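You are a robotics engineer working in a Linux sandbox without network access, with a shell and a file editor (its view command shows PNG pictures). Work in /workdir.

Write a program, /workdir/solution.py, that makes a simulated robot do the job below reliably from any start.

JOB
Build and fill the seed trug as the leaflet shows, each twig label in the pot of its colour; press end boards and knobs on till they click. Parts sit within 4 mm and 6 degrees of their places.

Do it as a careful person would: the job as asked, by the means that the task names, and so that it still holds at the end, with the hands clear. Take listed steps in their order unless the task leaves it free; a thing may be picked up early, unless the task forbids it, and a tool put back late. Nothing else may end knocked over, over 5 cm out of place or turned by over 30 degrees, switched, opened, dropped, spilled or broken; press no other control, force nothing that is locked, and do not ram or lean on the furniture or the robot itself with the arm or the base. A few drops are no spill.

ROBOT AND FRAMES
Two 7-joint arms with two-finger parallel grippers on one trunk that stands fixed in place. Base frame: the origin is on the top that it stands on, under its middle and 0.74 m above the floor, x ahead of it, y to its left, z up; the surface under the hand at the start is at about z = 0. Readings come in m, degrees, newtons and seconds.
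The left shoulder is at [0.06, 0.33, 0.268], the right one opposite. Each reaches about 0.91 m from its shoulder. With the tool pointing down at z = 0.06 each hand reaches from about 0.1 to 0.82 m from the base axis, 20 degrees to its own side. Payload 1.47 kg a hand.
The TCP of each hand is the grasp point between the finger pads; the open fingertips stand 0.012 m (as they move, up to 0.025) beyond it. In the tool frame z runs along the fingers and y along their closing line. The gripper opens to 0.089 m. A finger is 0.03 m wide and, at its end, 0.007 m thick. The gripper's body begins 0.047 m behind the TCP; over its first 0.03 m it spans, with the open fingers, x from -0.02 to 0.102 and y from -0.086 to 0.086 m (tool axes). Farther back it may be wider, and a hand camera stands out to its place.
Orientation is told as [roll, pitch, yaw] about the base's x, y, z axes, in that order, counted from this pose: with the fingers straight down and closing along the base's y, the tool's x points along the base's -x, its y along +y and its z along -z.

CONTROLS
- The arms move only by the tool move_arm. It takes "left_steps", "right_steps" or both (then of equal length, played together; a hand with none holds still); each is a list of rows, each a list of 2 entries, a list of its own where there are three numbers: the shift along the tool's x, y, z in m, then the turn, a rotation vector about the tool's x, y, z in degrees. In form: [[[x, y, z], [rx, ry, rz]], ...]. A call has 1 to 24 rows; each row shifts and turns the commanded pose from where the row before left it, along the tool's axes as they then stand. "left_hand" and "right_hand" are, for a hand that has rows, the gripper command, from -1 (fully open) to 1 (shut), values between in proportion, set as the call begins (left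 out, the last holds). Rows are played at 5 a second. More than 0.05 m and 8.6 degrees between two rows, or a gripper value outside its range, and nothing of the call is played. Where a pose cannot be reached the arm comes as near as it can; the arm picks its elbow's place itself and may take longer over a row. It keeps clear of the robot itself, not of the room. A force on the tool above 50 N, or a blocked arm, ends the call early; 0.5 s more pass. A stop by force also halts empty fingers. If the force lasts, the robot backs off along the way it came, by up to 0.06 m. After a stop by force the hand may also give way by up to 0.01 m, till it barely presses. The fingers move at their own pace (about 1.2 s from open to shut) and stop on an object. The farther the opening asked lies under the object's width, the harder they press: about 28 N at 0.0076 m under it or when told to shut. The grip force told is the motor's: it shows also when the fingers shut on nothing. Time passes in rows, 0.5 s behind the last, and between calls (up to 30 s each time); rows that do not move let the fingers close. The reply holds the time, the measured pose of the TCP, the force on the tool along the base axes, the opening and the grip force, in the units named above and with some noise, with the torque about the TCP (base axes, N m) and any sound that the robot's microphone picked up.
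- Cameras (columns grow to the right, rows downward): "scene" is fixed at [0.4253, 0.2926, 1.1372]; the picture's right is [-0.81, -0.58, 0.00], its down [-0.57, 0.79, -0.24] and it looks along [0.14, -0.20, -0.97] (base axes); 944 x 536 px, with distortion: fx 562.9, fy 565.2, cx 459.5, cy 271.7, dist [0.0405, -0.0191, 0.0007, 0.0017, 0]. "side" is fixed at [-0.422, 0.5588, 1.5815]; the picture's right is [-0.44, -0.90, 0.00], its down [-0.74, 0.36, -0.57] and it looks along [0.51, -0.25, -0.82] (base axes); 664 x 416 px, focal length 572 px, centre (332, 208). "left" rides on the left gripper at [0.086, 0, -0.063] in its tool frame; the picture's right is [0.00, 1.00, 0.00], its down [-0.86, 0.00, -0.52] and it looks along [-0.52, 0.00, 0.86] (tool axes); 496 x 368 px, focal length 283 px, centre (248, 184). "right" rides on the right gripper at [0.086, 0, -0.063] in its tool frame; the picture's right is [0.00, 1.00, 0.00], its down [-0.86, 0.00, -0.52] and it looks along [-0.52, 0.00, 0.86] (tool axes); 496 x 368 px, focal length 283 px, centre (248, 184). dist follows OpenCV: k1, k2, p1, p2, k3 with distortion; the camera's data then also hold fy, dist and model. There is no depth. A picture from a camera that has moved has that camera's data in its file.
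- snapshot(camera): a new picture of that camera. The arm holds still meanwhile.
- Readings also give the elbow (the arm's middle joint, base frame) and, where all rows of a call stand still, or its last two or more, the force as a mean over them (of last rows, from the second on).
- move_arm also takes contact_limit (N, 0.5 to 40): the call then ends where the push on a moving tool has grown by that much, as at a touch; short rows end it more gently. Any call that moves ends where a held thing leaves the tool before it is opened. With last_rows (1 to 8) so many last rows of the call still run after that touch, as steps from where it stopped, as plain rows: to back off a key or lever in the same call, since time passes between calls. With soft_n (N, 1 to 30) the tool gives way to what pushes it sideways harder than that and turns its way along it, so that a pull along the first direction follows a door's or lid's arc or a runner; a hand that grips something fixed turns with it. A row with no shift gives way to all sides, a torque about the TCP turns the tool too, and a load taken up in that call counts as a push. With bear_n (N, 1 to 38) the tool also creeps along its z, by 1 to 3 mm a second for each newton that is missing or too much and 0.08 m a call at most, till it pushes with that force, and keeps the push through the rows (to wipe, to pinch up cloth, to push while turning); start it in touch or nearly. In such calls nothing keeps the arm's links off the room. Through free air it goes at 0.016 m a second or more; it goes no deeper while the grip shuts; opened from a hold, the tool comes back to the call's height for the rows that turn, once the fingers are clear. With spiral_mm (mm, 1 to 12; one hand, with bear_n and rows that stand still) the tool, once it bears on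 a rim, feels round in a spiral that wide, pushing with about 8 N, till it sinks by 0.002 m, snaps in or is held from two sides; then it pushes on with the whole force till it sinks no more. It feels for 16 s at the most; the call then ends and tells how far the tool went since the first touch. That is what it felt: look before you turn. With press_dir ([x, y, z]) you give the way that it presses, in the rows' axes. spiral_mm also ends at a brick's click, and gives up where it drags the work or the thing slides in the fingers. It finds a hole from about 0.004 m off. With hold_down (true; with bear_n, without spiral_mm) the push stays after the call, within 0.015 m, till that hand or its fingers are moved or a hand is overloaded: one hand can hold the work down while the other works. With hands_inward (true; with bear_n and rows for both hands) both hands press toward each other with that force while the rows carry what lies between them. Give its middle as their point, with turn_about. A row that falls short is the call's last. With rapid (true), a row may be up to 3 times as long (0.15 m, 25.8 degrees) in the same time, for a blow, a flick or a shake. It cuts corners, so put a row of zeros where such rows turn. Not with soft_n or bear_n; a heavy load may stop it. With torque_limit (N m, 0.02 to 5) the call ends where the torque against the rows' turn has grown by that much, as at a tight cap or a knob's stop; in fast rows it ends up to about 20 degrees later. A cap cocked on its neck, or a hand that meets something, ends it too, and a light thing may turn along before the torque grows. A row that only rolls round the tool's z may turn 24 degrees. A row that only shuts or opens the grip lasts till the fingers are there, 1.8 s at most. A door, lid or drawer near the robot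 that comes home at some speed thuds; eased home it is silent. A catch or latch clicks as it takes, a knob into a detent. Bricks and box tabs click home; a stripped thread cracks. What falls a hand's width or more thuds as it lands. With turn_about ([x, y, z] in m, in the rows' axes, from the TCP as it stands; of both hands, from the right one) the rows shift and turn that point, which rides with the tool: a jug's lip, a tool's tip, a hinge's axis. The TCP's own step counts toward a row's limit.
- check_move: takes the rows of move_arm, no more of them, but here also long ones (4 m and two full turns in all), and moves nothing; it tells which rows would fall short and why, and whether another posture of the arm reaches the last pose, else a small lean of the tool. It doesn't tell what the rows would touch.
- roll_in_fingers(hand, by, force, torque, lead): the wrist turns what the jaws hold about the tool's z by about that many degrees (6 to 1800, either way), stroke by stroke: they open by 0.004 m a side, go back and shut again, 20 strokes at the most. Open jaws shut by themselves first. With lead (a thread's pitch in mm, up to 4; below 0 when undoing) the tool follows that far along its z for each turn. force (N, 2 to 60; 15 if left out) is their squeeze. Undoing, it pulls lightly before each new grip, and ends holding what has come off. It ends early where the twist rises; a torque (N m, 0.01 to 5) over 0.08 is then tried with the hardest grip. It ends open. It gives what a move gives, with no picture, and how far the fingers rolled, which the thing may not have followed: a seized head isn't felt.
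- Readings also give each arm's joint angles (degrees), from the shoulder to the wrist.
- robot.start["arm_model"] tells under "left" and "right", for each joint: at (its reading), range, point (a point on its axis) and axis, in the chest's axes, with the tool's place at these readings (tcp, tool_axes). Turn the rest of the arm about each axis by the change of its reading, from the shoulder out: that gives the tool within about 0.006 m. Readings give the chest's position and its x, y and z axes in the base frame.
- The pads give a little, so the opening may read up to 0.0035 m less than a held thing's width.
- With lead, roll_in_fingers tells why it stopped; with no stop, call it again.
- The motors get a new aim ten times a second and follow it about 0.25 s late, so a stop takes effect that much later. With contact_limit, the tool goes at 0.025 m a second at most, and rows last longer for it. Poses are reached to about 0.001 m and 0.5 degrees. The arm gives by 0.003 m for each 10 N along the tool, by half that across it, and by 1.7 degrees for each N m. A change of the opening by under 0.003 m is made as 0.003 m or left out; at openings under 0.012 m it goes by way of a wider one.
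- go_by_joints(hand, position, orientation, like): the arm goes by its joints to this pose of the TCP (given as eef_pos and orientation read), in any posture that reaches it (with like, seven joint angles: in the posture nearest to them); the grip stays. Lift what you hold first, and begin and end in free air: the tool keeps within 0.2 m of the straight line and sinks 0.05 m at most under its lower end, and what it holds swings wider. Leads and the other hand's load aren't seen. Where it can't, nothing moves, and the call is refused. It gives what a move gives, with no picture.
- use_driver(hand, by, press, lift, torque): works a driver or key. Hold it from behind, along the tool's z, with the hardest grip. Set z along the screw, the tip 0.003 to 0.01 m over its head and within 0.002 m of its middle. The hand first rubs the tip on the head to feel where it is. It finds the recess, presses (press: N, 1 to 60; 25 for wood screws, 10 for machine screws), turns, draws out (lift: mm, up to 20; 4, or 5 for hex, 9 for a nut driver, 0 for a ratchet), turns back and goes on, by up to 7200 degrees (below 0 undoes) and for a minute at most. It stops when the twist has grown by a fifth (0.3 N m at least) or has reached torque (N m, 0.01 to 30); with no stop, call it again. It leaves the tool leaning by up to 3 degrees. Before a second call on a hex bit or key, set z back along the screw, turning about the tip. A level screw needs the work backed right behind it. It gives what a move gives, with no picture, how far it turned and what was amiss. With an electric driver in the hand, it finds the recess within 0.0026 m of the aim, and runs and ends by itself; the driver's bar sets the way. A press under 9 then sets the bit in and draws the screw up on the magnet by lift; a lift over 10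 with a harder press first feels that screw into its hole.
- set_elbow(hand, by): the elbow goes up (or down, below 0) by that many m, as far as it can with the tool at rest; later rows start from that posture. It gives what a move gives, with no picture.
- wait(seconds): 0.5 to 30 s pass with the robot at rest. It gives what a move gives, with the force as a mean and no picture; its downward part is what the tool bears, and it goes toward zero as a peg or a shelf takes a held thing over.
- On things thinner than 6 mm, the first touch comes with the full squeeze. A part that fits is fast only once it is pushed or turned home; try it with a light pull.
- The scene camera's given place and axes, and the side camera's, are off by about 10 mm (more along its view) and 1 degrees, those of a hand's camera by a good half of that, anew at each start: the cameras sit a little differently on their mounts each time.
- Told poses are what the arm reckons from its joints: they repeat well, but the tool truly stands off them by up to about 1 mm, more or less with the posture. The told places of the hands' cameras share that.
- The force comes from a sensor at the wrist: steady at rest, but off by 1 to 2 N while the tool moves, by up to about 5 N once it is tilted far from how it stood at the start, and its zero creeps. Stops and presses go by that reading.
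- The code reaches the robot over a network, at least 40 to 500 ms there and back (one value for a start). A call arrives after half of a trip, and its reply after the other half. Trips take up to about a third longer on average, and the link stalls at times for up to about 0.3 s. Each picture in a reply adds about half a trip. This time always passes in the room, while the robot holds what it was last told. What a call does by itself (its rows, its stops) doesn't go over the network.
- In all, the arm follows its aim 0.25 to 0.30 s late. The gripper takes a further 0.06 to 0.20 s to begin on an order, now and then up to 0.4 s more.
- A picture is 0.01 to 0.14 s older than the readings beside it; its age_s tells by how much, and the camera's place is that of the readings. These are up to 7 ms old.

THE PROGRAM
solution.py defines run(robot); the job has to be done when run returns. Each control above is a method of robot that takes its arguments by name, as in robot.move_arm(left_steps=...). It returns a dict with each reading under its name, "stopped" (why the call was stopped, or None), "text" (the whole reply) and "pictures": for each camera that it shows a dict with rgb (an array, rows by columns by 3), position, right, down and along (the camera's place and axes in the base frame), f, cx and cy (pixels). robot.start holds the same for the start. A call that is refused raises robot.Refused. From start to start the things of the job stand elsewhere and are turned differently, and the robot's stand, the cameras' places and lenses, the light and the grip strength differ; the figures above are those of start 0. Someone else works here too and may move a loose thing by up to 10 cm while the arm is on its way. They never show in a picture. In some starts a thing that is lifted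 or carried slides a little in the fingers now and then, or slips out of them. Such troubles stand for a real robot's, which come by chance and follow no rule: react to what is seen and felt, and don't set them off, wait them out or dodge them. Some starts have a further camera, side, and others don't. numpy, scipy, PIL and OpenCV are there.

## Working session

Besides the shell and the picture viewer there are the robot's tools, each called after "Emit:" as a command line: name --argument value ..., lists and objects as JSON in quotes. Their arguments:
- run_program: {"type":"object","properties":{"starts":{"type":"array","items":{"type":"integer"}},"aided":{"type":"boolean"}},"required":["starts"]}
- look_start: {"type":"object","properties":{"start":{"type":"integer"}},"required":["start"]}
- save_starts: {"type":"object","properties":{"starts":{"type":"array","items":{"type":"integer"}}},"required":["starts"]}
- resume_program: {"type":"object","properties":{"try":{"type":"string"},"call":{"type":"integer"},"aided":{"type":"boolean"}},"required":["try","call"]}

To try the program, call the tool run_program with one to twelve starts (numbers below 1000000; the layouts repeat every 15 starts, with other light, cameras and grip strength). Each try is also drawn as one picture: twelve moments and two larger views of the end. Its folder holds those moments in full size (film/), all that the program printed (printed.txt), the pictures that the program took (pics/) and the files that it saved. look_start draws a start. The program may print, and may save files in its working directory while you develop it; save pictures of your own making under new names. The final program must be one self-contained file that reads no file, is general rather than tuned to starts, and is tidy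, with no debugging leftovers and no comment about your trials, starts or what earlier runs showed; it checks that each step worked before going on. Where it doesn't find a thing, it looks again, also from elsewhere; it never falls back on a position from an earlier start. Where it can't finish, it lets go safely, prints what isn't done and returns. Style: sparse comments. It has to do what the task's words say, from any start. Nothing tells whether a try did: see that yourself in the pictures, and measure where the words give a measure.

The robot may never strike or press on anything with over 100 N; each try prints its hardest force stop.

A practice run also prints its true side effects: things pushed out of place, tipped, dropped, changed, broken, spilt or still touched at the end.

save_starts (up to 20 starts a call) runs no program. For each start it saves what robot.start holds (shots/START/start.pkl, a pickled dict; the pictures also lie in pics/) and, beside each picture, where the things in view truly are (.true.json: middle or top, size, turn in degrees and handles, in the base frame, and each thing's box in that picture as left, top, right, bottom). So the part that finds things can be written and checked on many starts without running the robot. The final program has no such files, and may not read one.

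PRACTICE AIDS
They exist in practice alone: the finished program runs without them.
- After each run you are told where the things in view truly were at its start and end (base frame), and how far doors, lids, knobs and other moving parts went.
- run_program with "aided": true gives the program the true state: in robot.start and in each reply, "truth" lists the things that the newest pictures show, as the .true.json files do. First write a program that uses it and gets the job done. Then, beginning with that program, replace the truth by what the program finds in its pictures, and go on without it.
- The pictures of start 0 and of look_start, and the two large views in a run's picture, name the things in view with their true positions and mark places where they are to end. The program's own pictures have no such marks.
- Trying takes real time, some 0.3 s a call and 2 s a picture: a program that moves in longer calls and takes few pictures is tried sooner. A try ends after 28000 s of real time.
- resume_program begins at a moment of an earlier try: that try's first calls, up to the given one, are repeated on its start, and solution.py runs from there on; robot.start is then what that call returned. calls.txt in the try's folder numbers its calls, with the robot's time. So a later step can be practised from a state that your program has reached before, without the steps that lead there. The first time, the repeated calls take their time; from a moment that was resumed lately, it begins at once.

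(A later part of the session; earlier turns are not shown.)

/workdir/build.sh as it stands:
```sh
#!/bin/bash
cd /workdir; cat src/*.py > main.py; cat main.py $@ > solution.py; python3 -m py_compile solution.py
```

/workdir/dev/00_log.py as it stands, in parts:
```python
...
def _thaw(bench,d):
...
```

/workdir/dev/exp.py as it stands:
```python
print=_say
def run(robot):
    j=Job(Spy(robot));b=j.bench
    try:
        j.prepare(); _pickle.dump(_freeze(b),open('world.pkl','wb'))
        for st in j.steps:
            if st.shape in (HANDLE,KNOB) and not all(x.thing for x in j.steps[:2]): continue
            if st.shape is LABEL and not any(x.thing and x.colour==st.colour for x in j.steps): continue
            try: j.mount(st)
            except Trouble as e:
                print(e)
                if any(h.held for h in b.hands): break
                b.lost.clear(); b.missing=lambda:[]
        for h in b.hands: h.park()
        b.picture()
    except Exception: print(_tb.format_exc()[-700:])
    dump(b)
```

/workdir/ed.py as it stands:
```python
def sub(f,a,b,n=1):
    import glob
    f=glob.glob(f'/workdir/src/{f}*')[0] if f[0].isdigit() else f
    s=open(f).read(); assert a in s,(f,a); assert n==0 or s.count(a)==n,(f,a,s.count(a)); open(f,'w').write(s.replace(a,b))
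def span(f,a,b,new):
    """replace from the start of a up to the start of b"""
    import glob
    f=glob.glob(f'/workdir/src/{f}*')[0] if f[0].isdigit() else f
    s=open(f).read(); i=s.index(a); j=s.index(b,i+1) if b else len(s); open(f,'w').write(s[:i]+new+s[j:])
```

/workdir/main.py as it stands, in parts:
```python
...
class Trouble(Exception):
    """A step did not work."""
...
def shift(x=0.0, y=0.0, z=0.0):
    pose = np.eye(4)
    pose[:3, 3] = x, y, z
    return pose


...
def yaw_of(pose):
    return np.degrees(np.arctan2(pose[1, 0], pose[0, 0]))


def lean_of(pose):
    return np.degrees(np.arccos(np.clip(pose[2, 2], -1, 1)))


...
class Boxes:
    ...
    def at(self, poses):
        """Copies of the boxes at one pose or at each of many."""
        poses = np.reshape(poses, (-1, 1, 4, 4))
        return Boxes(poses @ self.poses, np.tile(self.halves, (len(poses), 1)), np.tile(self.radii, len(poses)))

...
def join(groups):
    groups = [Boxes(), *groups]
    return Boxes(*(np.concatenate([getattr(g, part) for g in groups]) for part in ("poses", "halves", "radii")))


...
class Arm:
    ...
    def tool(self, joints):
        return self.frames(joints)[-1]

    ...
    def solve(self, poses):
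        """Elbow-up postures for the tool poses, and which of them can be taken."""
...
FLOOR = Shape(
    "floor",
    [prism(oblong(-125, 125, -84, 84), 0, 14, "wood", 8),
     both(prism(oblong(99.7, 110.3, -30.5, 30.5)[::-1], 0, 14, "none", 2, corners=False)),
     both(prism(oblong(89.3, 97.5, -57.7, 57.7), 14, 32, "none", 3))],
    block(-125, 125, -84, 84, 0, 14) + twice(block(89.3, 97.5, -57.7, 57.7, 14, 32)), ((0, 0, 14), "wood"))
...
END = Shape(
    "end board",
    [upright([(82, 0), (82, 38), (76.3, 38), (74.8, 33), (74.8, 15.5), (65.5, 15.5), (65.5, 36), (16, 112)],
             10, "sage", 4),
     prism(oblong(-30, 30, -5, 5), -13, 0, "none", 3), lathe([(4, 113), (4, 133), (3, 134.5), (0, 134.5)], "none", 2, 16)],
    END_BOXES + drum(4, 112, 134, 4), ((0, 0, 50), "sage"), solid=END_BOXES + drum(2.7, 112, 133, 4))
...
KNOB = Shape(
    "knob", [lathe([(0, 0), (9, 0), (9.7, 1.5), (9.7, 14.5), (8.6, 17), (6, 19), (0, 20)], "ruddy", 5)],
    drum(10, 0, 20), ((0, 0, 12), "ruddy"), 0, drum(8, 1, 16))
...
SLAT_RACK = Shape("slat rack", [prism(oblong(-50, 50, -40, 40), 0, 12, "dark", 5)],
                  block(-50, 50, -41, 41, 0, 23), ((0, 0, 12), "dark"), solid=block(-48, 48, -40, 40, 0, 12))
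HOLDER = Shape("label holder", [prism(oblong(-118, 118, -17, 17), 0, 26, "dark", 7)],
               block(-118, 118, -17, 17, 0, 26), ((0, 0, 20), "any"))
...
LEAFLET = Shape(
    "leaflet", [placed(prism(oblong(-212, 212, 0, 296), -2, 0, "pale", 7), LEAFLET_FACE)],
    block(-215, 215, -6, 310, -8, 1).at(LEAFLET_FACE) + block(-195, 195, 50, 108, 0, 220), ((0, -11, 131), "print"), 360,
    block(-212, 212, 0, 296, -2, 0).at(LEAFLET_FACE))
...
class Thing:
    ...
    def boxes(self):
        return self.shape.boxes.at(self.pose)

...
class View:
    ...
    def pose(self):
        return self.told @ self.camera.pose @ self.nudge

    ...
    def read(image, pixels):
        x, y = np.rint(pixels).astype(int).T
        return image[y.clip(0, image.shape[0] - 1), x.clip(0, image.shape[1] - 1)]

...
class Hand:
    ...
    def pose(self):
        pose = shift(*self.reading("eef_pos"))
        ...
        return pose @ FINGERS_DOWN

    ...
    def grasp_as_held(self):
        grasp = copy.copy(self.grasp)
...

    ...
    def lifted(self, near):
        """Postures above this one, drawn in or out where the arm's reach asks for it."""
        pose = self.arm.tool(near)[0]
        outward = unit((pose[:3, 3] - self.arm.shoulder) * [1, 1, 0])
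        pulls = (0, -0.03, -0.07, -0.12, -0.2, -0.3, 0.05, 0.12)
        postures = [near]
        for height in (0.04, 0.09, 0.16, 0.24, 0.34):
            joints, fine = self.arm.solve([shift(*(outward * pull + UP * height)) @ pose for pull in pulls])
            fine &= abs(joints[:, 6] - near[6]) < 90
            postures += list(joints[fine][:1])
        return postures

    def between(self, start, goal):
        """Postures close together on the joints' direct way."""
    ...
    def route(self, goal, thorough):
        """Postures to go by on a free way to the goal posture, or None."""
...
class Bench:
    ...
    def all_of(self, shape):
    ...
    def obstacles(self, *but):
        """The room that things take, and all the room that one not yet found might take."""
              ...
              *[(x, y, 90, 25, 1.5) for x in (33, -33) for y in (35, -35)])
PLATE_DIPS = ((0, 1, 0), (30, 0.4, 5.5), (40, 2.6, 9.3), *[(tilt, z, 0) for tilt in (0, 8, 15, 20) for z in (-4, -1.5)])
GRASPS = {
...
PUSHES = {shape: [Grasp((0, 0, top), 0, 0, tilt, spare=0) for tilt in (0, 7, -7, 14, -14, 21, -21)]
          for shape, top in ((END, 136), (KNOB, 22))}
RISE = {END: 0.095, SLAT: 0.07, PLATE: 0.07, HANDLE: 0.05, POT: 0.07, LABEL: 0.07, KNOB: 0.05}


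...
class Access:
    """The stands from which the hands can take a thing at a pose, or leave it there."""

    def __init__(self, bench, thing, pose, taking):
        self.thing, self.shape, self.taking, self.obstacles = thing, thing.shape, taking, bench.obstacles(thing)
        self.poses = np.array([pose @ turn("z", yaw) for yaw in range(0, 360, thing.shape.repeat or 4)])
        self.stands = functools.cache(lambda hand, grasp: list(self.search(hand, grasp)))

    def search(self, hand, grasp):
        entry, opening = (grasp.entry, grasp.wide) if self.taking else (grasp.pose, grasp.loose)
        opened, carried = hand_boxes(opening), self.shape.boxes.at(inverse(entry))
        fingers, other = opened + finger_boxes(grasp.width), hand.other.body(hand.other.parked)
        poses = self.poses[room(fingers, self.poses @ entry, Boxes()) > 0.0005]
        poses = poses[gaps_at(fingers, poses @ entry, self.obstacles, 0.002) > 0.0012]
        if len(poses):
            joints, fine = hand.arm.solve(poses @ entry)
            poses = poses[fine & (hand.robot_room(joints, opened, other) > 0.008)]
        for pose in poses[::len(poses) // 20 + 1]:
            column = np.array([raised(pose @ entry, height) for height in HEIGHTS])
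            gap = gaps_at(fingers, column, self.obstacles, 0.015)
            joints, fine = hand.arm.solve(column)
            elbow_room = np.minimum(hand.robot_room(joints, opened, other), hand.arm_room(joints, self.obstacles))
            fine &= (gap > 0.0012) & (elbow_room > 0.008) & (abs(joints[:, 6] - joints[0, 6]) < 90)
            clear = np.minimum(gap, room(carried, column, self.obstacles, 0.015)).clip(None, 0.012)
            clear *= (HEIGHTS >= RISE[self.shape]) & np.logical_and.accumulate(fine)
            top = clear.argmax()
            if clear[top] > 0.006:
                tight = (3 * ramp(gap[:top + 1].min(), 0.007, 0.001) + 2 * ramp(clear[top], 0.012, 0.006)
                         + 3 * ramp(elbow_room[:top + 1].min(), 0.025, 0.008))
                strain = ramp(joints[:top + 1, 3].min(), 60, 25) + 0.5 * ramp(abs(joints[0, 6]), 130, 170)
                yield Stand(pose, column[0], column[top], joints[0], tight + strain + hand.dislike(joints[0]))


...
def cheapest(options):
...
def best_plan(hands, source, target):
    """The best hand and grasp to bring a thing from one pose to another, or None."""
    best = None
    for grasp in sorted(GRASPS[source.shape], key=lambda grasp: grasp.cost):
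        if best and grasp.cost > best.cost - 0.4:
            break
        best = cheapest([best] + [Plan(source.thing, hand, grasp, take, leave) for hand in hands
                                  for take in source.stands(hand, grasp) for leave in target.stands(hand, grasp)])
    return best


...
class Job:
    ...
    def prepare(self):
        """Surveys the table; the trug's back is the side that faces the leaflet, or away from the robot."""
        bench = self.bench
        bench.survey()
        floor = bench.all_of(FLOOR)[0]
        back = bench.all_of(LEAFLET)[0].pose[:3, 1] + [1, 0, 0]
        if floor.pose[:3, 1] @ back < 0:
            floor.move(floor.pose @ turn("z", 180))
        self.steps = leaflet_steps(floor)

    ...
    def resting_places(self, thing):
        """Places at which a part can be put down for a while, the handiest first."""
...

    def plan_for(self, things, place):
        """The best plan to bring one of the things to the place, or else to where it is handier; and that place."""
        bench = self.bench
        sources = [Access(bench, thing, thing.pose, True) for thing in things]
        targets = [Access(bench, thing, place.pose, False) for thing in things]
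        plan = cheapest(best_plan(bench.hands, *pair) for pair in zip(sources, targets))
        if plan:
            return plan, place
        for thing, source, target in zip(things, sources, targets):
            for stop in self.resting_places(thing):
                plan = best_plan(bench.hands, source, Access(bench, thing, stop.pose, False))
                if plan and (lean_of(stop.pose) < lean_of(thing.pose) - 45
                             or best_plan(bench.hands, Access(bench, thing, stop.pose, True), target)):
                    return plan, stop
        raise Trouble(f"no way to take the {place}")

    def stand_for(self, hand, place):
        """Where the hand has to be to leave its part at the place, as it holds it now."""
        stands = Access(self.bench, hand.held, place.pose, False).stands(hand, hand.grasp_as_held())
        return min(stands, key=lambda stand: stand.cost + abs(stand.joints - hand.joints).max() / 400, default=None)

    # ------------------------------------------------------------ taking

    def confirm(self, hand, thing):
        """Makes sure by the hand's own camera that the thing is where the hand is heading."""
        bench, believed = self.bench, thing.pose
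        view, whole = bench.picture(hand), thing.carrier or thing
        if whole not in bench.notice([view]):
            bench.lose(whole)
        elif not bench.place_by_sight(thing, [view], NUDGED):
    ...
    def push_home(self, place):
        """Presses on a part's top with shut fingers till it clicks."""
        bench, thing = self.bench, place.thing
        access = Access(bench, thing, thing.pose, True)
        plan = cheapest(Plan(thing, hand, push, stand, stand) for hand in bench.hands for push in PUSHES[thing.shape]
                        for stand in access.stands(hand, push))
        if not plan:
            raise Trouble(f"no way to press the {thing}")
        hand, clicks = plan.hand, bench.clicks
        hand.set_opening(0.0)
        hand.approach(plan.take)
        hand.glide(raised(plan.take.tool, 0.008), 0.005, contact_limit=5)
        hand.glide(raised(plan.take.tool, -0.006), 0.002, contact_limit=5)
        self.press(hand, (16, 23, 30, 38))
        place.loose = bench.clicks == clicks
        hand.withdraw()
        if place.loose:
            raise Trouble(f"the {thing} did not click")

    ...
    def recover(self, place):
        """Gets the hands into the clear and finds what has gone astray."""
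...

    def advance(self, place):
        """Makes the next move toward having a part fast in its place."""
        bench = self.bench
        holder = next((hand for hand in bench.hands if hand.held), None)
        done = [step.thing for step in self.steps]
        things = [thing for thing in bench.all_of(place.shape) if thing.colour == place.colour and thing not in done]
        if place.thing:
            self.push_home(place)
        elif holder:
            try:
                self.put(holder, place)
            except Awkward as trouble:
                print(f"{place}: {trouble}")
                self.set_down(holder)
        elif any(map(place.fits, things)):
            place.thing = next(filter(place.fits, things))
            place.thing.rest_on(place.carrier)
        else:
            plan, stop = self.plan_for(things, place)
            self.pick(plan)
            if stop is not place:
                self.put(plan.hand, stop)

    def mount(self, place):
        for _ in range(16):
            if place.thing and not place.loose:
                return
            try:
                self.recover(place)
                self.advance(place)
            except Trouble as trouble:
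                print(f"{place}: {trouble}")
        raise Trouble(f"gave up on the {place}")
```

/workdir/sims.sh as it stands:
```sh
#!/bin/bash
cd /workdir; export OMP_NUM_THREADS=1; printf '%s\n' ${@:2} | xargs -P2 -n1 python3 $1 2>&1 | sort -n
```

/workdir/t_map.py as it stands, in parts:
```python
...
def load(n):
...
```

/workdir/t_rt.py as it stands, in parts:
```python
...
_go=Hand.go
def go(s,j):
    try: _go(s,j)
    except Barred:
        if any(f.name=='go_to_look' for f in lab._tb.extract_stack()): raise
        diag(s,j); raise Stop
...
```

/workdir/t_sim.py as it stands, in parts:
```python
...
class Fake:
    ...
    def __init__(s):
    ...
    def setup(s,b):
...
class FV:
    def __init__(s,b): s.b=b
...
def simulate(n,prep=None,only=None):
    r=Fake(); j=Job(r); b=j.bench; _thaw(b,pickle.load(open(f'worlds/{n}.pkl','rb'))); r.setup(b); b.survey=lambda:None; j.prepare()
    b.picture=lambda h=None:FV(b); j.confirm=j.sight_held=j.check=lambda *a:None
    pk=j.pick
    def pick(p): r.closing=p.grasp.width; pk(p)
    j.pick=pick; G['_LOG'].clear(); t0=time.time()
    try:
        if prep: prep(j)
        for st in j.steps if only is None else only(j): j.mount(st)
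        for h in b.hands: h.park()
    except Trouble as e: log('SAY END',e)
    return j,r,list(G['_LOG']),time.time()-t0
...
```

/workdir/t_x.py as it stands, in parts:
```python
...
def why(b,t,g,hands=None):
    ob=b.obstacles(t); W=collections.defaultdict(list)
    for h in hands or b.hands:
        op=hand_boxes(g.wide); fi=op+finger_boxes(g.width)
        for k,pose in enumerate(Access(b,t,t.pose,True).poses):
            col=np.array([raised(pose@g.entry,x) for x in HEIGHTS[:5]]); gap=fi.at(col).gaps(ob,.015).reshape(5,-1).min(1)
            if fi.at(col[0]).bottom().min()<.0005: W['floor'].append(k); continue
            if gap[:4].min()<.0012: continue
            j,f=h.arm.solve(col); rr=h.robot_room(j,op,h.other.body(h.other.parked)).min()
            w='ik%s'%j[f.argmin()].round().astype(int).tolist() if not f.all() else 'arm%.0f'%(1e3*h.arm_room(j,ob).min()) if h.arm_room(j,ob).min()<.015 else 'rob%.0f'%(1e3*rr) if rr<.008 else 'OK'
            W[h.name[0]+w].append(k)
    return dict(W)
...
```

```bash
cd /workdir && python3 - <<'E'
from ed import *
sub('70','''    def __init__(self, bench, thing, pose, taking):
        self.thing, self.shape, self.taking, self.obstacles = thing, thing.shape, taking, bench.obstacles(thing)''','''    def __init__(self, thing, pose, obstacles, taking=False):
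        self.thing, self.shape, self.obstacles, self.taking = thing, thing.shape, obstacles, taking''')
span('80','    def plan_for(self','    # ------------------------------------------------------------ taking','''    def access(self, thing, pose=None):
        """How a thing can be left at a pose, or taken where it is."""
        return Access(thing, thing.pose if pose is None else pose, self.bench.obstacles(thing), pose is None)

    def stopover(self, source, target):
        """A plan that brings a thing to where it is handier for the target, or more upright; and that place."""
        hands, thing = self.bench.hands, source.thing
        if source.open_to(hands):
            for stop in self.resting_places(thing):
                plan = best_plan(hands, source, self.access(thing, stop.pose))
                if plan and (lean_of(thing.pose) - 45 > lean_of(stop.pose) > 45
                             or best_plan(hands, Access(thing, stop.pose, target.obstacles, True), target)):
                    return plan, stop
        return None

    def plan_for(self, things, place):
        """The best plan to bring one of the things to the place, or else to a stopover; and where it leads."""
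        pairs = [(self.access(thing), self.access(thing, place.pose)) for thing in things]
        plan = cheapest(best_plan(self.bench.hands, *pair) for pair in pairs)
        move = (plan, place) if plan else next(filter(None, (self.stopover(*pair) for pair in pairs)), None)
        if not move:
            raise Trouble(f"no way to take the {place}")
        return move

    def stand_for(self, hand, place):
        """Where the hand has to be to leave its part at the place, as it holds it now."""
        stands = self.access(hand.held, place.pose).stands(hand, hand.grasp_as_held())
        return min(stands, key=lambda stand: stand.cost + abs(stand.joints - hand.joints).max() / 400, default=None)

''')
sub('70','''    def search(self, hand, grasp):''','''    def open_to(self, hands):
        return any(self.stands(hand, grasp) for grasp in GRASPS[self.shape] for hand in hands)

    def search(self, hand, grasp):''')
sub('70','''          for shape, top in ((END, 136), (KNOB, 22))}
''','''          for shape, top in ((END, 136), (KNOB, 22))}
GRASPS = {shape: sorted(grasps, key=lambda grasp: grasp.cost) for shape, grasps in GRASPS.items()}
''')
sub('70','for grasp in sorted(GRASPS[source.shape], key=lambda grasp: grasp.cost):','for grasp in GRASPS[source.shape]:')
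sub('80','access = Access(bench, thing, thing.pose, True)','access = self.access(thing)')
sub('80','''    def advance(self, place):''','''    def advance(self, place, things):''')
sub('80','''        bench = self.bench
        holder = next((hand for hand in bench.hands if hand.held), None)
        done = [step.thing for step in self.steps]
        things = [thing for thing in bench.all_of(place.shape) if thing.colour == place.colour and thing not in done]
''','''        holder = next((hand for hand in self.bench.hands if hand.held), None)
''')
span('80','    def mount(self, place):',None,'''    def parts_for(self, place):
        done = [step.thing for step in self.steps]
        return [thing for thing in self.bench.all_of(place.shape) if thing.colour == place.colour and thing not in done]

    def mount(self, place, things):
        """Gets one of the things into the place, whatever goes wrong on the way."""
        for _ in range(16):
            try:
                self.recover(place)
                self.advance(place, things)
            except Trouble as trouble:
                print(f"{place}: {trouble}")
            if place.thing and not place.loose:
                return
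        raise Trouble(f"gave up on the {place}")

    def fetch_early(self):
        """Brings nearer what could not be reached past the half-built trug."""
        bench = self.bench
        for k, place in enumerate(self.steps):
            gone = [thing for step in self.steps[:k + 1] for thing in bench.all_of(step.shape)]
            later = join([bench.obstacles(*gone), *[step.shape.boxes.at(step.pose) for step in self.steps[:k]]])
            for thing in self.parts_for(place):
                if not Access(thing, thing.pose, later, True).open_to(bench.hands):
                    move = self.stopover(self.access(thing), Access(thing, place.pose, later))
                    if move:
                        self.mount(move[1], [thing])
''')
s=open('t_sim.py').read()
s=s.replace("        for st in j.steps if only is None else only(j): j.mount(st)","        else: j.fetch_early()\n        for st in j.steps if only is None else only(j): j.mount(st,j.parts_for(st))")
open('t_sim.py','w').write(s)
s=open('dev/exp.py').read(); s=s.replace("j.mount(st)","j.mount(st,j.parts_for(st))").replace("'wb'))\n","'wb')); j.fetch_early()\n"); open('dev/exp.py','w').write(s)
s=open('t_x.py').read(); s=s.replace("Access(b,t,t.pose,True)","Access(t,t.pose,ob,True)"); open('t_x.py','w').write(s)
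E
./build.sh; ./sims.sh t_sim.py $(seq 0 14)
```

```text
0: 375 calls 635s robot, 54s cpu | EXPLORE 9 CPU3.6; EXPLORE 5 CPU0.2
1: 358 calls 613s robot, 47s cpu | EXPLORE 8 CPU1.7
2: 404 calls 692s robot, 136s cpu | green pot left t50 c3.3 VIA (545.0 235.0 ; knob left t50 c7.6; EXPLORE NONE CPU10.0; SAY KNOB: NO FREE WAY FOR THE LEFT ARM x7; knob left t50 c10.6; EXPLORE NONE CPU9.5; knob left t50 c13.6; EXPLORE NONE CPU9.6; knob left t50 c16.6; EXPLORE NONE CPU10.6 x2; knob left t50 c19.6; knob left t50 c22.6; EXPLORE NONE CPU9.3 x2; knob left t50 c25.6; knob left t50 c28.6; EXPLORE 9 CPU2.7; EXPLORE 8 CPU0.3
3: 372 calls 650s robot, 48s cpu | IKFAIL (286.0 54.1 213.7 Y-150.0 L132.1) [[ 16. -29.  45. 156. -49.   7. -98.]]
4: 376 calls 643s robot, 46s cpu | 
5: 375 calls 664s robot, 57s cpu | green pot left t30 c5.3; EXPLORE 6 CPU0.1
6: 368 calls 653s robot, 49s cpu | 
7: 373 calls 669s robot, 58s cpu | blue pot right t20 c6.8; EXPLORE 9 CPU1.0
8: 394 calls 680s robot, 67s cpu | pot plate right t40 c7.0
9: 360 calls 610s robot, 52s cpu | 
10: 372 calls 650s robot, 68s cpu | handle right t10 c8.5
11: 371 calls 649s robot, 64s cpu | EXPLORE 4 CPU0.1; EXPLORE 12 CPU7.0; EXPLORE 6 CPU0.2; knob left t20 c6.4; EXPLORE 5 CPU0.1; EXPLORE 5 CPU0.2
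12: 369 calls 638s robot, 56s cpu | handle right t10 c11.5
13: 77 calls 136s robot, 35s cpu | SAY POT PLATE: NO WAY TO TAKE THE POT PLATE x16; SAY END GAVE UP ON THE POT PLATE
14: 380 calls 674s robot, 61s cpu | EXPLORE 5 CPU0.7; white pot right t50 c5.2
```

```bash
cd /workdir && python3 - <<'E'
from ed import *
span('70','PLATE_DIPS =','GRASPS = {\n','''PLATE_DIPS = (*[(tilt, z, 0) for tilt in (0, 8, 15, 20) for z in (-4, -1.5)], (30, 0.4, 5.5), (40, 2.6, 9.3),
              (0, 1, 0), (10, 3.6, 0), (20, 6.1, 5), (30, 8.6, 7))
''')
sub('50','''            postures += list(joints[fine][:1])
        return postures
''','''            postures += list(joints[fine][:1])
        joints, fine = self.arm.solve([pose @ shift(z=-back) for back in (0.08, 0.16)])
        return postures + list(joints[fine & (abs(joints[:, 6] - near[6]) < 90) & (lean_of(pose) < 165)])
''')
sub('50','"""Postures above this one, drawn in or out where the arm\'s reach asks for it."""','"""Postures above this one, drawn in or out where the arm\'s reach asks for it, and back along the tool."""')
E
./build.sh; ./sims.sh t_sim.py 2 13;  python3 t_rt.py 2 | sed -E 's/\.( +|\])/ \1/g; s/  +/ /g' | cut -c1-200
```

```text
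2: 403 calls 690s robot, 144s cpu | green pot left t50 c3.3 VIA (545.0 235.0 ; knob left t50 c7.6; EXPLORE NONE CPU10.6; SAY KNOB: NO FREE WAY FOR THE LEFT ARM x7; knob left t50 c10.6; EXPLORE NONE CPU9.5; knob left t50 c13.6; EXPLORE NONE CPU9.7 x2; knob left t50 c16.6; EXPLORE NONE CPU10.4; knob left t50 c19.6; EXPLORE NONE CPU10.5; knob left t50 c22.6; knob left t50 c25.6; EXPLORE NONE CPU9.8; knob left t50 c28.6; EXPLORE 9 CPU2.7; EXPLORE 8 CPU0.3
13: 368 calls 637s robot, 72s cpu | pot plate left t20 c6.8Traceback (most recent call last):
  File "/workdir/t_rt.py", line 20, in <module>
    try: simulate(int(sys.argv[1]))
         ~~~~~~~~^^^^^^^^^^^^^^^^^^
  File "/workdir/t_sim.py", line 43, in simulate
    for st in j.steps if only is None else only(j): j.mount(st,j.parts_for(st))
                                                    ~~~~~~~^^^^^^^^^^^^^^^^^^^^
  File "<string>", line 2016, in mount
  File "<string>", line 2003, in advance
  File "/workdir/t_sim.py", line 38, in pick
    def pick(p): r.closing=p.grasp.width; pk(p)
                                          ~~^^^
  File "<string>", line 1809, in pick
  File "<string>", line 1792, in reach_down
  File "<string>", line 1171, in approach
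  File "<string>", line 1161, in travel
TypeError: go() got an unexpected keyword argument 'thorough'
```

```bash
cd /workdir && sed -i 's/^def go(s,j):/def go(s,j,*a,**k):/; s/try: _go(s,j)/try: _go(s,j,*a,**k)/' t_rt.py; python3 t_rt.py 2 | sed -E 's/\.( +|\])/ \1/g; s/  +/ /g' | cut -c1-200; wc -l main.py; wc -l src/*
```

```text
left held None other parked True from [ 30 28 0 81 0 71 -113 ] (591.1 28.0 216.8 y-142.3 l179.8) to [102 41 -17 117 37 -24 -7 ] (210.9 -307.0 79.6 y-59.7 l130.0)
 ends room [36 17 ] arm [50 50 ] robot [60 16 ]
 up (591.1 28.0 256.8 y-142.3 l179.8) room [36 46 50 50 50 ] arm 50.0 rob [60 60 60 60 60 ]
 up (591.1 28.0 306.8 y-142.3 l179.8) room [36 50 50 50 50 50 50 ] arm 50.0 rob [60 60 60 60 60 60 60 ]
 up (591.1 28.0 376.8 y-142.3 l179.8) room [36 50 50 50 50 50 50 50 50 ] arm 50.0 rob [60 60 60 60 60 60 60 60 60 ]
 up (530.2 62.6 456.8 y-142.3 l179.8) room [36 50 50 50 50 50 50 50 50 ] arm 50.0 rob [60 60 60 60 60 60 60 60 60 ]
 up (417.2 126.8 556.8 y-142.3 l179.8) room [36 50 50 50 50 50 50 50 50 ] arm 50.0 rob [60 60 60 60 60 60 60 60 60 ]
 down (210.9 -307.0 119.6 y-59.7 l130.0) room [17 17 17 16 14 ] arm 50.0 rob [16 13 9 5 -0 ]
 down (210.9 -307.0 169.6 y-59.7 l130.0) room [17 18 18 16 15 14 13 ] arm 50.0 rob [ 16 11 3 -6 -11 -14 -14 ]
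 down (222.5 -355.7 239.7 y-59.7 l130.0) room [17 21 23 24 26 29 30 31 32 ] arm 50.0 rob [ 16 10 -2 -13 -24 -33 -41 -45 -48 ]
 down (210.9 -307.0 319.6 y-59.7 l130.0) room [17 23 25 29 33 38 41 45 48 ] arm 50.0 rob [ 16 9 2 -7 -17 -26 -35 -43 -48 ]
 down (210.9 -307.0 419.6 y-59.7 l130.0) room [17 23 25 27 31 35 39 42 45 ] arm 50.0 rob [ 16 10 2 -8 -19 -29 -38 -45 -51 ]
 down (180.0 -254.1 131.1 y-59.7 l130.0) room [17 22 24 28 34 39 44 ] arm 50.0 rob [16 13 11 9 6 3 -0 ]
 down (149.1 -201.2 182.5 y-59.7 l130.0) room [17 23 24 29 35 40 46 50 50 ] arm 50.0 rob [ 16 14 13 11 8 5 -0 -7 -11 ]
2033 main.py
  180 src/10_geometry.py
  116 src/20_arm.py
  226 src/30_shapes.py
  320 src/40_sight.py
  349 src/50_hand.py
  355 src/60_bench.py
  114 src/70_grips.py
  373 src/80_job.py
 2033 total
```

```bash
cd /workdir && cat > t_x2.py <<'E'
from t_sim import *
w=lambda *a:sys.stdout.write(' '.join(map(str,a))+'\n')
for bear,j2,j4 in ((75,-25,111),(120,-25,111),(120,-10,125),(135,-10,125)):
    r=Fake(); j=Job(r); b=j.bench; lab._thaw(b,pickle.load(open('worlds/2.pkl','rb')))
    for h in b.hands: h.parked[0]*=bear/75; h.parked[1]=j2; h.parked[3]=j4; h.parked[5]=180-j2-j4
    r.setup(b); t=max(b.all_of(KNOB),key=lambda t:abs(t.pose[1,3]))
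    b.things=[x for x in b.things if x.shape in (LEAFLET,FLOOR,HOLDER,SLAT_RACK,KNOB)]; b.missing=lambda:[]
    A=j.access(t); h=b.hands[0]; o=[]
    for g in GRASPS[KNOB]:
        for s in A.stands(h,g):
            r.st['left_grip_width']=g.wide; q=h.arm.solve(s.above)[0][0]; t0=time.time(); way=h.route(q,True)
            o.append((round(float(g.cost+s.cost),1),round(180-lean_of(g.pose)),round(yaw_of(s.tool)),round(float(s.rise),2),way and len(way),round(time.time()-t0)))
    w(bear,j2,pz(b.hands[1].pose),o)
E
python3 t_x2.py
```

```text
75 -25 (146.9 -654.7 410.1 y-75.0 l180.0) [(5.8, 50, -64, 0.05, 3, 0), (4.4, 50, -60, 0.05, None, 7), (7.5, 60, -68, 0.05, None, 6), (5.1, 60, -64, 0.05, None, 6)]
120 -25 (-108.1 -621.1 410.1 y-120.0 l180.0) [(8.5, 30, -56, 0.05, None, 7), (7.0, 30, 124, 0.05, 2, 3), (4.6, 40, -60, 0.05, None, 7), (5.8, 50, -64, 0.05, 3, 0), (4.4, 50, -60, 0.05, 2, 4), (7.5, 60, -68, 0.05, 4, 7), (5.1, 60, -64, 0.05, None, 7)]
120 -10 (-150.1 -693.8 244.4 y-120.0 l180.0) [(8.5, 30, -56, 0.05, 5, 0), (7.0, 30, 124, 0.05, 5, 0), (4.6, 40, -60, 0.05, None, 8), (5.8, 50, -64, 0.05, 3, 8), (4.4, 50, -60, 0.05, None, 7), (7.5, 60, -68, 0.05, None, 8), (5.1, 60, -64, 0.05, 5, 4)]
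135 -10 (-237.1 -627.1 244.4 y-135.0 l180.0) [(7.3, 20, 132, 0.05, 5, 1), (6.0, 30, -56, 0.12, 5, 0), (5.2, 30, 124, 0.05, 2, 5), (3.6, 30, 128, 0.05, None, 7), (4.4, 30, 132, 0.05, 3, 6), (4.6, 40, -60, 0.05, None, 8), (5.8, 50, -64, 0.05, None, 8), (4.4, 50, -60, 0.05, 4, 6), (7.5, 60, -68, 0.05, None, 7), (5.1, 60, -64, 0.05, None, 8)]
```

```bash
cd /workdir && ls && wc -l src/*.py dev/*.py && cat build.sh brief.sh
```

```text
__pycache__
brief.sh
build.sh
cache
dev
ed.py
fitlib.py
lab.py
layouts.py
m_col.py
m_end.py
m_end2.py
m_fix.py
m_floor.py
m_rest.py
main.py
pics
runs
shots
sims.sh
solution.py
src
src_old1
start0
t_b.py
t_b2.py
t_c.py
t_cal.py
t_find.py
t_h.py
t_l.py
t_map.py
t_n.py
t_plan.py
t_r.py
t_rt.py
t_s.py
t_shape.py
t_sim.py
t_surf.py
t_v.py
t_x.py
t_x2.py
t_y.py
tools.py
v
worlds
x_base.py
   180 src/10_geometry.py
   116 src/20_arm.py
   226 src/30_shapes.py
   320 src/40_sight.py
   349 src/50_hand.py
   355 src/60_bench.py
   114 src/70_grips.py
   373 src/80_job.py
    94 dev/00_log.py
    17 dev/exp.py
    18 dev/joints.py
    14 dev/park.py
     6 dev/survey.py
  2182 total
#!/bin/bash
cd /workdir; cat src/*.py > main.py; cat main.py $@ > solution.py; python3 -m py_compile solution.py
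#!/bin/bash
grep -E " pick |LEFT|PRESSED|AFTER|TROUBLE|spira|heard|find_again|NONE|post_watcher False|left the|missing" runs/$1*/log.txt | sed -E 's/np.float64\(([0-9]\.[0-9]{0,2})[0-9]*\)/\1/; s/ cpu[0-9.]+//' | cut -c1-${2:-170}
```

```bash
cd /workdir && cat src/00*.py src/10*.py src/20*.py 2>/dev/null | head -500
```

```text
"""Builds and fills the seed trug: finds each part by sight, fits it by sight and feel, and checks it."""
import contextlib
import copy
import functools
import itertools

import cv2
import numpy as np
from scipy.optimize import linear_sum_assignment
from scipy.spatial.transform import Rotation

MM = 0.001
UP = np.array([0.0, 0.0, 1.0])
CHANCE = np.random.default_rng(0)


class Trouble(Exception):
    """A step did not work."""


# ---------------------------------------------------------------- poses and boxes

def shift(x=0.0, y=0.0, z=0.0):
    pose = np.eye(4)
    pose[:3, 3] = x, y, z
    return pose


def turn(axis, degrees):
    pose = np.eye(4)
    i, j = {"x": (1, 2), "y": (2, 0), "z": (0, 1)}[axis]
    c, s = np.cos(np.radians(degrees)), np.sin(np.radians(degrees))
    pose[i, i], pose[i, j], pose[j, i], pose[j, j] = c, -s, s, c
    return pose


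def flat(x, y, z, yaw=0.0):
    return shift(x, y, z) @ turn("z", yaw)


def twist(six):
    """The pose for a shift and a rotation vector, or one pose for each of many."""
    six = np.asarray(six, float)
    pose = np.tile(np.eye(4), six.shape[:-1] + (1, 1))
    pose[..., :3, 3], pose[..., :3, :3] = six[..., :3], Rotation.from_rotvec(six[..., 3:]).as_matrix()
    return pose


def untwist(pose):
    return np.r_[pose[:3, 3], Rotation.from_matrix(pose[:3, :3]).as_rotvec()]


def inverse(pose):
    return np.linalg.inv(pose)


def apply(pose, points):
    return np.asarray(points) @ pose[:3, :3].T + pose[:3, 3]


def unit(v):
    return v / (np.linalg.norm(v, axis=-1, keepdims=True) + 1e-12)


def yaw_of(pose):
    return np.degrees(np.arctan2(pose[1, 0], pose[0, 0]))


def lean_of(pose):
    return np.degrees(np.arccos(np.clip(pose[2, 2], -1, 1)))


def apart(a, b):
    return np.linalg.norm(a[:3, 3] - b[:3, 3])


def angle_between(a, b):
    return np.degrees(Rotation.from_matrix(a[:3, :3].T @ b[:3, :3]).magnitude())


def raised(pose, by):
    return shift(z=by) @ pose


CORNERS = np.array(list(itertools.product((-1, 1), repeat=3)), float)


class Boxes:
    """Oriented boxes, each rounded off by a radius."""

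    def __init__(self, poses=(), halves=(), radii=()):
        self.poses = np.reshape(poses, (-1, 4, 4))
        self.halves = np.reshape(halves, (-1, 3))
        self.radii = np.reshape(radii, -1)

    def __len__(self):
        return len(self.poses)

    def __add__(self, other):
        return join([self, other])

    def at(self, poses):
        """Copies of the boxes at one pose or at each of many."""
        poses = np.reshape(poses, (-1, 1, 4, 4))
        return Boxes(poses @ self.poses, np.tile(self.halves, (len(poses), 1)), np.tile(self.radii, len(poses)))

    def grown(self, by):
        return Boxes(self.poses, self.halves, self.radii + by)

    def extents(self):
        return np.einsum("nij,nj->ni", abs(self.poses[:, :3, :3]), self.halves) + self.radii[:, None]

    def corners(self):
        local = CORNERS * (self.halves + self.radii[:, None])[:, None]
        return local @ self.poses[:, :3, :3].transpose(0, 2, 1) + self.poses[:, None, :3, 3]

    def bottom(self):
        return self.poses[:, 2, 3] - self.extents()[:, 2]

    def gaps(self, other, most=0.05):
        """For each box, a lower bound of its distance from the other boxes."""
        gaps = np.full(len(self), most)
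        offset = other.poses[None, :, :3, 3] - self.poses[:, None, :3, 3]
        near = (abs(offset) < self.extents()[:, None] + other.extents()[None] + most).all(2)
        i, j = np.nonzero(near)
        if not len(i):
            return gaps
        mine = self.poses[i, :3, :3].transpose(0, 2, 1)
        theirs = other.poses[j, :3, :3].transpose(0, 2, 1)
        offset = offset[i, j]
        crossed = np.cross(mine[:, :, None], theirs[:, None]).reshape(-1, 9, 3)
        axes = unit(np.concatenate([mine, theirs, crossed, offset[:, None]], 1))
        across = axes.transpose(0, 2, 1)
        room = (abs(offset[:, None] @ across) - self.halves[i, None] @ abs(mine @ across)
                - other.halves[j, None] @ abs(theirs @ across))[:, 0]
        room[abs(axes).sum(2) < 0.5] = -1.0
        np.minimum.at(gaps, i, room.max(1) - self.radii[i] - other.radii[j])
        return gaps

    def hide(self, eye, points):
        """Which points the boxes hide from the eye."""
        if not len(self) or not len(points):
            return np.zeros(len(points), bool)
        low, high = np.minimum(points.min(0), eye), np.maximum(points.max(0), eye)
        centres, extents = self.poses[:, :3, 3], self.extents()
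        near = ((centres + extents > low) & (centres - extents < high)).all(1)
        axes = self.poses[near, :3, :3]
        start = (points[None] - centres[near, None]) @ axes
        way = (eye - points)[None] @ axes + 1e-12
        half = (self.halves + self.radii[:, None])[near, None]
        a, b = (-half - start) / way, (half - start) / way
        return (np.minimum(a, b).max(2).clip(0) < np.maximum(a, b).min(2).clip(None, 1)).any(0)


def join(groups):
    groups = [Boxes(), *groups]
    return Boxes(*(np.concatenate([getattr(g, part) for g in groups]) for part in ("poses", "halves", "radii")))


# Sizes of shapes are written in mm.

def block(x0, x1, y0, y1, z0, z1):
    low, high = np.array([x0, y0, z0]) * MM, np.array([x1, y1, z1]) * MM
    return Boxes(shift(*(low + high) / 2), abs(high - low) / 2, 0.0)


def bar(a, b, width=0.0, depth=0.0, radius=0.0):
    a, b = np.array(a) * MM, np.array(b) * MM
    along = unit(b - a)
    side = unit(np.cross(along, np.eye(3)[abs(along).argmin()]))
    pose = shift(*(a + b) / 2)
    pose[:3, :3] = np.stack([np.cross(side, along), side, along], 1)
    return Boxes(pose, [width * MM / 2, depth * MM / 2, np.linalg.norm(b - a) / 2], radius * MM)


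def drum(radius, z0, z1, sides=8):
    half = radius * np.tan(np.pi / sides)
    return block(-radius, radius, -half, half, z0, z1).at([turn("z", 360 * k / sides) for k in range(sides // 2)])


# ---------------------------------------------------------------- the robot's body

HANDS = ("left", "right")
FULL_OPENING = 0.0888
LINKS = np.array([[0, 0, 0], [0, 0, 0], [0, 0, 293], [52.5, 0, 0], [-77.5, 0, 342.5], [0, 0, 0], [-76, 0, 97]]) * MM
TOOL = shift(z=0.1498) @ turn("z", 180)
FINGERS_DOWN = turn("y", 180)
LENS = shift(0.086, 0, -0.063) @ turn("y", -31.1) @ turn("z", 90)
LINK_BOXES = {
    1: bar((0, -45, 0), (0, 45, 0), radius=62) + bar((0, 0, 0), (20, 0, 250), radius=60),
    3: join([bar((0, -45, 0), (0, 45, 0), radius=52), bar((0, 0, 0), (-77, 0, 120), radius=52),
             bar((-77, 0, 120), (-77, 0, 230), radius=47)]),
    4: bar((0, 0, -110), (0, 0, 0), depth=45, radius=45),
    5: bar((0, -40, 0), (0, 40, 0), radius=47) + bar((-76, 0, 5), (-76, 0, 65), radius=45),
}
MAST = join([drum(52, 0, 50), block(-130, 45, -32, 32, 0, 125), block(-65, -20, -22, 22, 0, 1000),
             block(-110, 80, -70, 70, 680, 1000)])
COLUMN = join([drum(65, 0, 16, 12), drum(53, 0, 300, 12), block(-95, -50, -30, 30, 0, 70)])
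PALM = join([block(-23, 23, -53, 53, -77, -45), block(-31, 31, -53, 53, -115, -77),
             block(-38, 38, -53, 53, -180, -115), block(-58, -30, -18, 18, -119, -79)])
CAMERA_BODY = block(72, 104, -14, 14, -96, -58) + bar((34, 0, -122), (82, 0, -88), 9, 9)


def finger_swing(opening):
    return np.arcsin((opening / 2 - 0.0089) / 0.055)


def tip_reach(opening):
    """How far the fingertips stand beyond the TCP."""
    return 0.055 * np.cos(finger_swing(opening)) - 0.030


def finger_boxes(opening):
    y, tip = opening / 2 / MM, tip_reach(opening) / MM
    swing = finger_swing(opening) + np.radians(26)
    knuckle = (0, 35 + 47 * np.sin(swing), -90 + 47 * np.cos(swing))
    finger = join([block(-15.3, 15.3, y, y + 7, tip - 38, tip), block(-10, 10, y, y + 14, tip - 38, tip - 13),
                   block(-15, 15, y + 1, y + 19, tip - 54, tip - 38),
                   bar((0, y + 14, tip - 48), knuckle, 8, 0, radius=7), bar(knuckle, (0, 35, -90), radius=8)])
    return finger.at([np.eye(4), turn("z", 180)])


def hand_boxes(opening):
    return finger_boxes(opening) + PALM + CAMERA_BODY


class Arm:
    """Kinematics of one arm; joint angles in degrees, many postures at a time."""

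    def __init__(self, model, chest):
        self.shoulder = np.array(model["point"][0]) + chest
        self.sign = np.sign(model["axis"][0][2])
        self.limits = np.array(model["range"]) + [[8, -8], [8, -8], [8, -8], [36, -25], [8, -8], [8, -8], [12, -12]]
        self.column = COLUMN.at(shift(*self.shoulder[:2]))

    def frames(self, joints):
        joints = np.radians(np.reshape(joints, (-1, 7)))
        pose, frames = shift(*self.shoulder), []
        for k in range(7):
            i, j, angle = (2, 0, joints[:, k]) if k % 2 else (0, 1, self.sign * joints[:, k])
            step = np.tile(shift(*LINKS[k]), (len(joints), 1, 1))
            step[:, i, i] = step[:, j, j] = np.cos(angle)
            step[:, j, i], step[:, i, j] = np.sin(angle), -np.sin(angle)
            pose = pose @ step
            frames.append(pose)
        return frames + [pose @ TOOL]

    def tool(self, joints):
        return self.frames(joints)[-1]

    def links(self, joints):
        """The links' boxes, one group for each link."""
        frames = self.frames(joints)
        return [boxes.at(frames[k]) for k, boxes in LINK_BOXES.items()]

    def first_guess(self, poses):
        along = poses[:, :3, 2]
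        knee = poses[:, :3, 3] - 0.2468 * along - self.shoulder
        bearing = np.arctan2(knee[:, 1], knee[:, 0])
        pitch = np.arctan2(along[:, 0] * np.cos(bearing) + along[:, 1] * np.sin(bearing), along[:, 2]) % (2 * np.pi)
        out = np.hypot(knee[:, 0], knee[:, 1]) + 0.076 * np.cos(pitch)
        height = knee[:, 2] - 0.076 * np.sin(pitch)
        upper, fore = np.hypot(0.0525, 0.293), np.hypot(0.0775, 0.3425)
        bend = np.arccos(np.clip((out ** 2 + height ** 2 - upper ** 2 - fore ** 2) / (2 * upper * fore), -1, 0.98))
        lift = np.arctan2(out, height) - np.arctan2(fore * np.sin(bend), upper + fore * np.cos(bend))
        joints = np.zeros((len(poses), 7))
        joints[:, 0] = self.sign * np.degrees(bearing)
        joints[:, 1] = np.degrees(lift) - 10.2
        joints[:, 3] = np.degrees(bend) + 22.9
        joints[:, 5] = np.degrees(pitch) - joints[:, 1] - joints[:, 3]
        rest = self.tool(joints)[:, :3, :3].transpose(0, 2, 1) @ poses[:, :3, :3]
        joints[:, 6] = self.sign * np.degrees(np.arctan2(rest[:, 1, 0] - rest[:, 0, 1], rest[:, 0, 0] + rest[:, 1, 1]))
        return joints

    def solve(self, poses):
        """Elbow-up postures for the tool poses, and which of them can be taken."""
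        poses = np.reshape(poses, (-1, 4, 4))
        joints = self.first_guess(poses)
        for _ in range(9):
            frames = self.frames(joints)
            tool = frames[-1]
            error = np.c_[poses[:, :3, 3] - tool[:, :3, 3],
                          0.1 * np.cross(tool[:, :3, :3], poses[:, :3, :3], axis=1).sum(2)]
            axes = np.stack([f[:, :3, 1] if k % 2 else self.sign * f[:, :3, 2] for k, f in enumerate(frames[:7])], 1)
            levers = tool[:, None, :3, 3] - np.stack([f[:, :3, 3] for f in frames[:7]], 1)
            jacobian = np.concatenate([np.cross(axes, levers), 0.2 * axes], 2)
            ease = -np.radians(joints) * [0, 0, 0.7, 0, 0.2, 0, 0]
            wanted = error - (ease[:, None] @ jacobian)[:, 0]
            square = jacobian.transpose(0, 2, 1) @ jacobian + 2e-6 * np.eye(6)
            step = ease + (jacobian @ np.linalg.solve(square, wanted[..., None]))[..., 0]
            joints += np.degrees(step / np.maximum(1, abs(step).max(1, keepdims=True) / 0.5))
        joints = (joints + 180) % 360 - 180
        within = ((joints > self.limits[:, 0]) & (joints < self.limits[:, 1])).all(1)
        return joints, within & (abs(error).max(1) < 0.001) & (abs(joints[:, 2]) < 45)
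```

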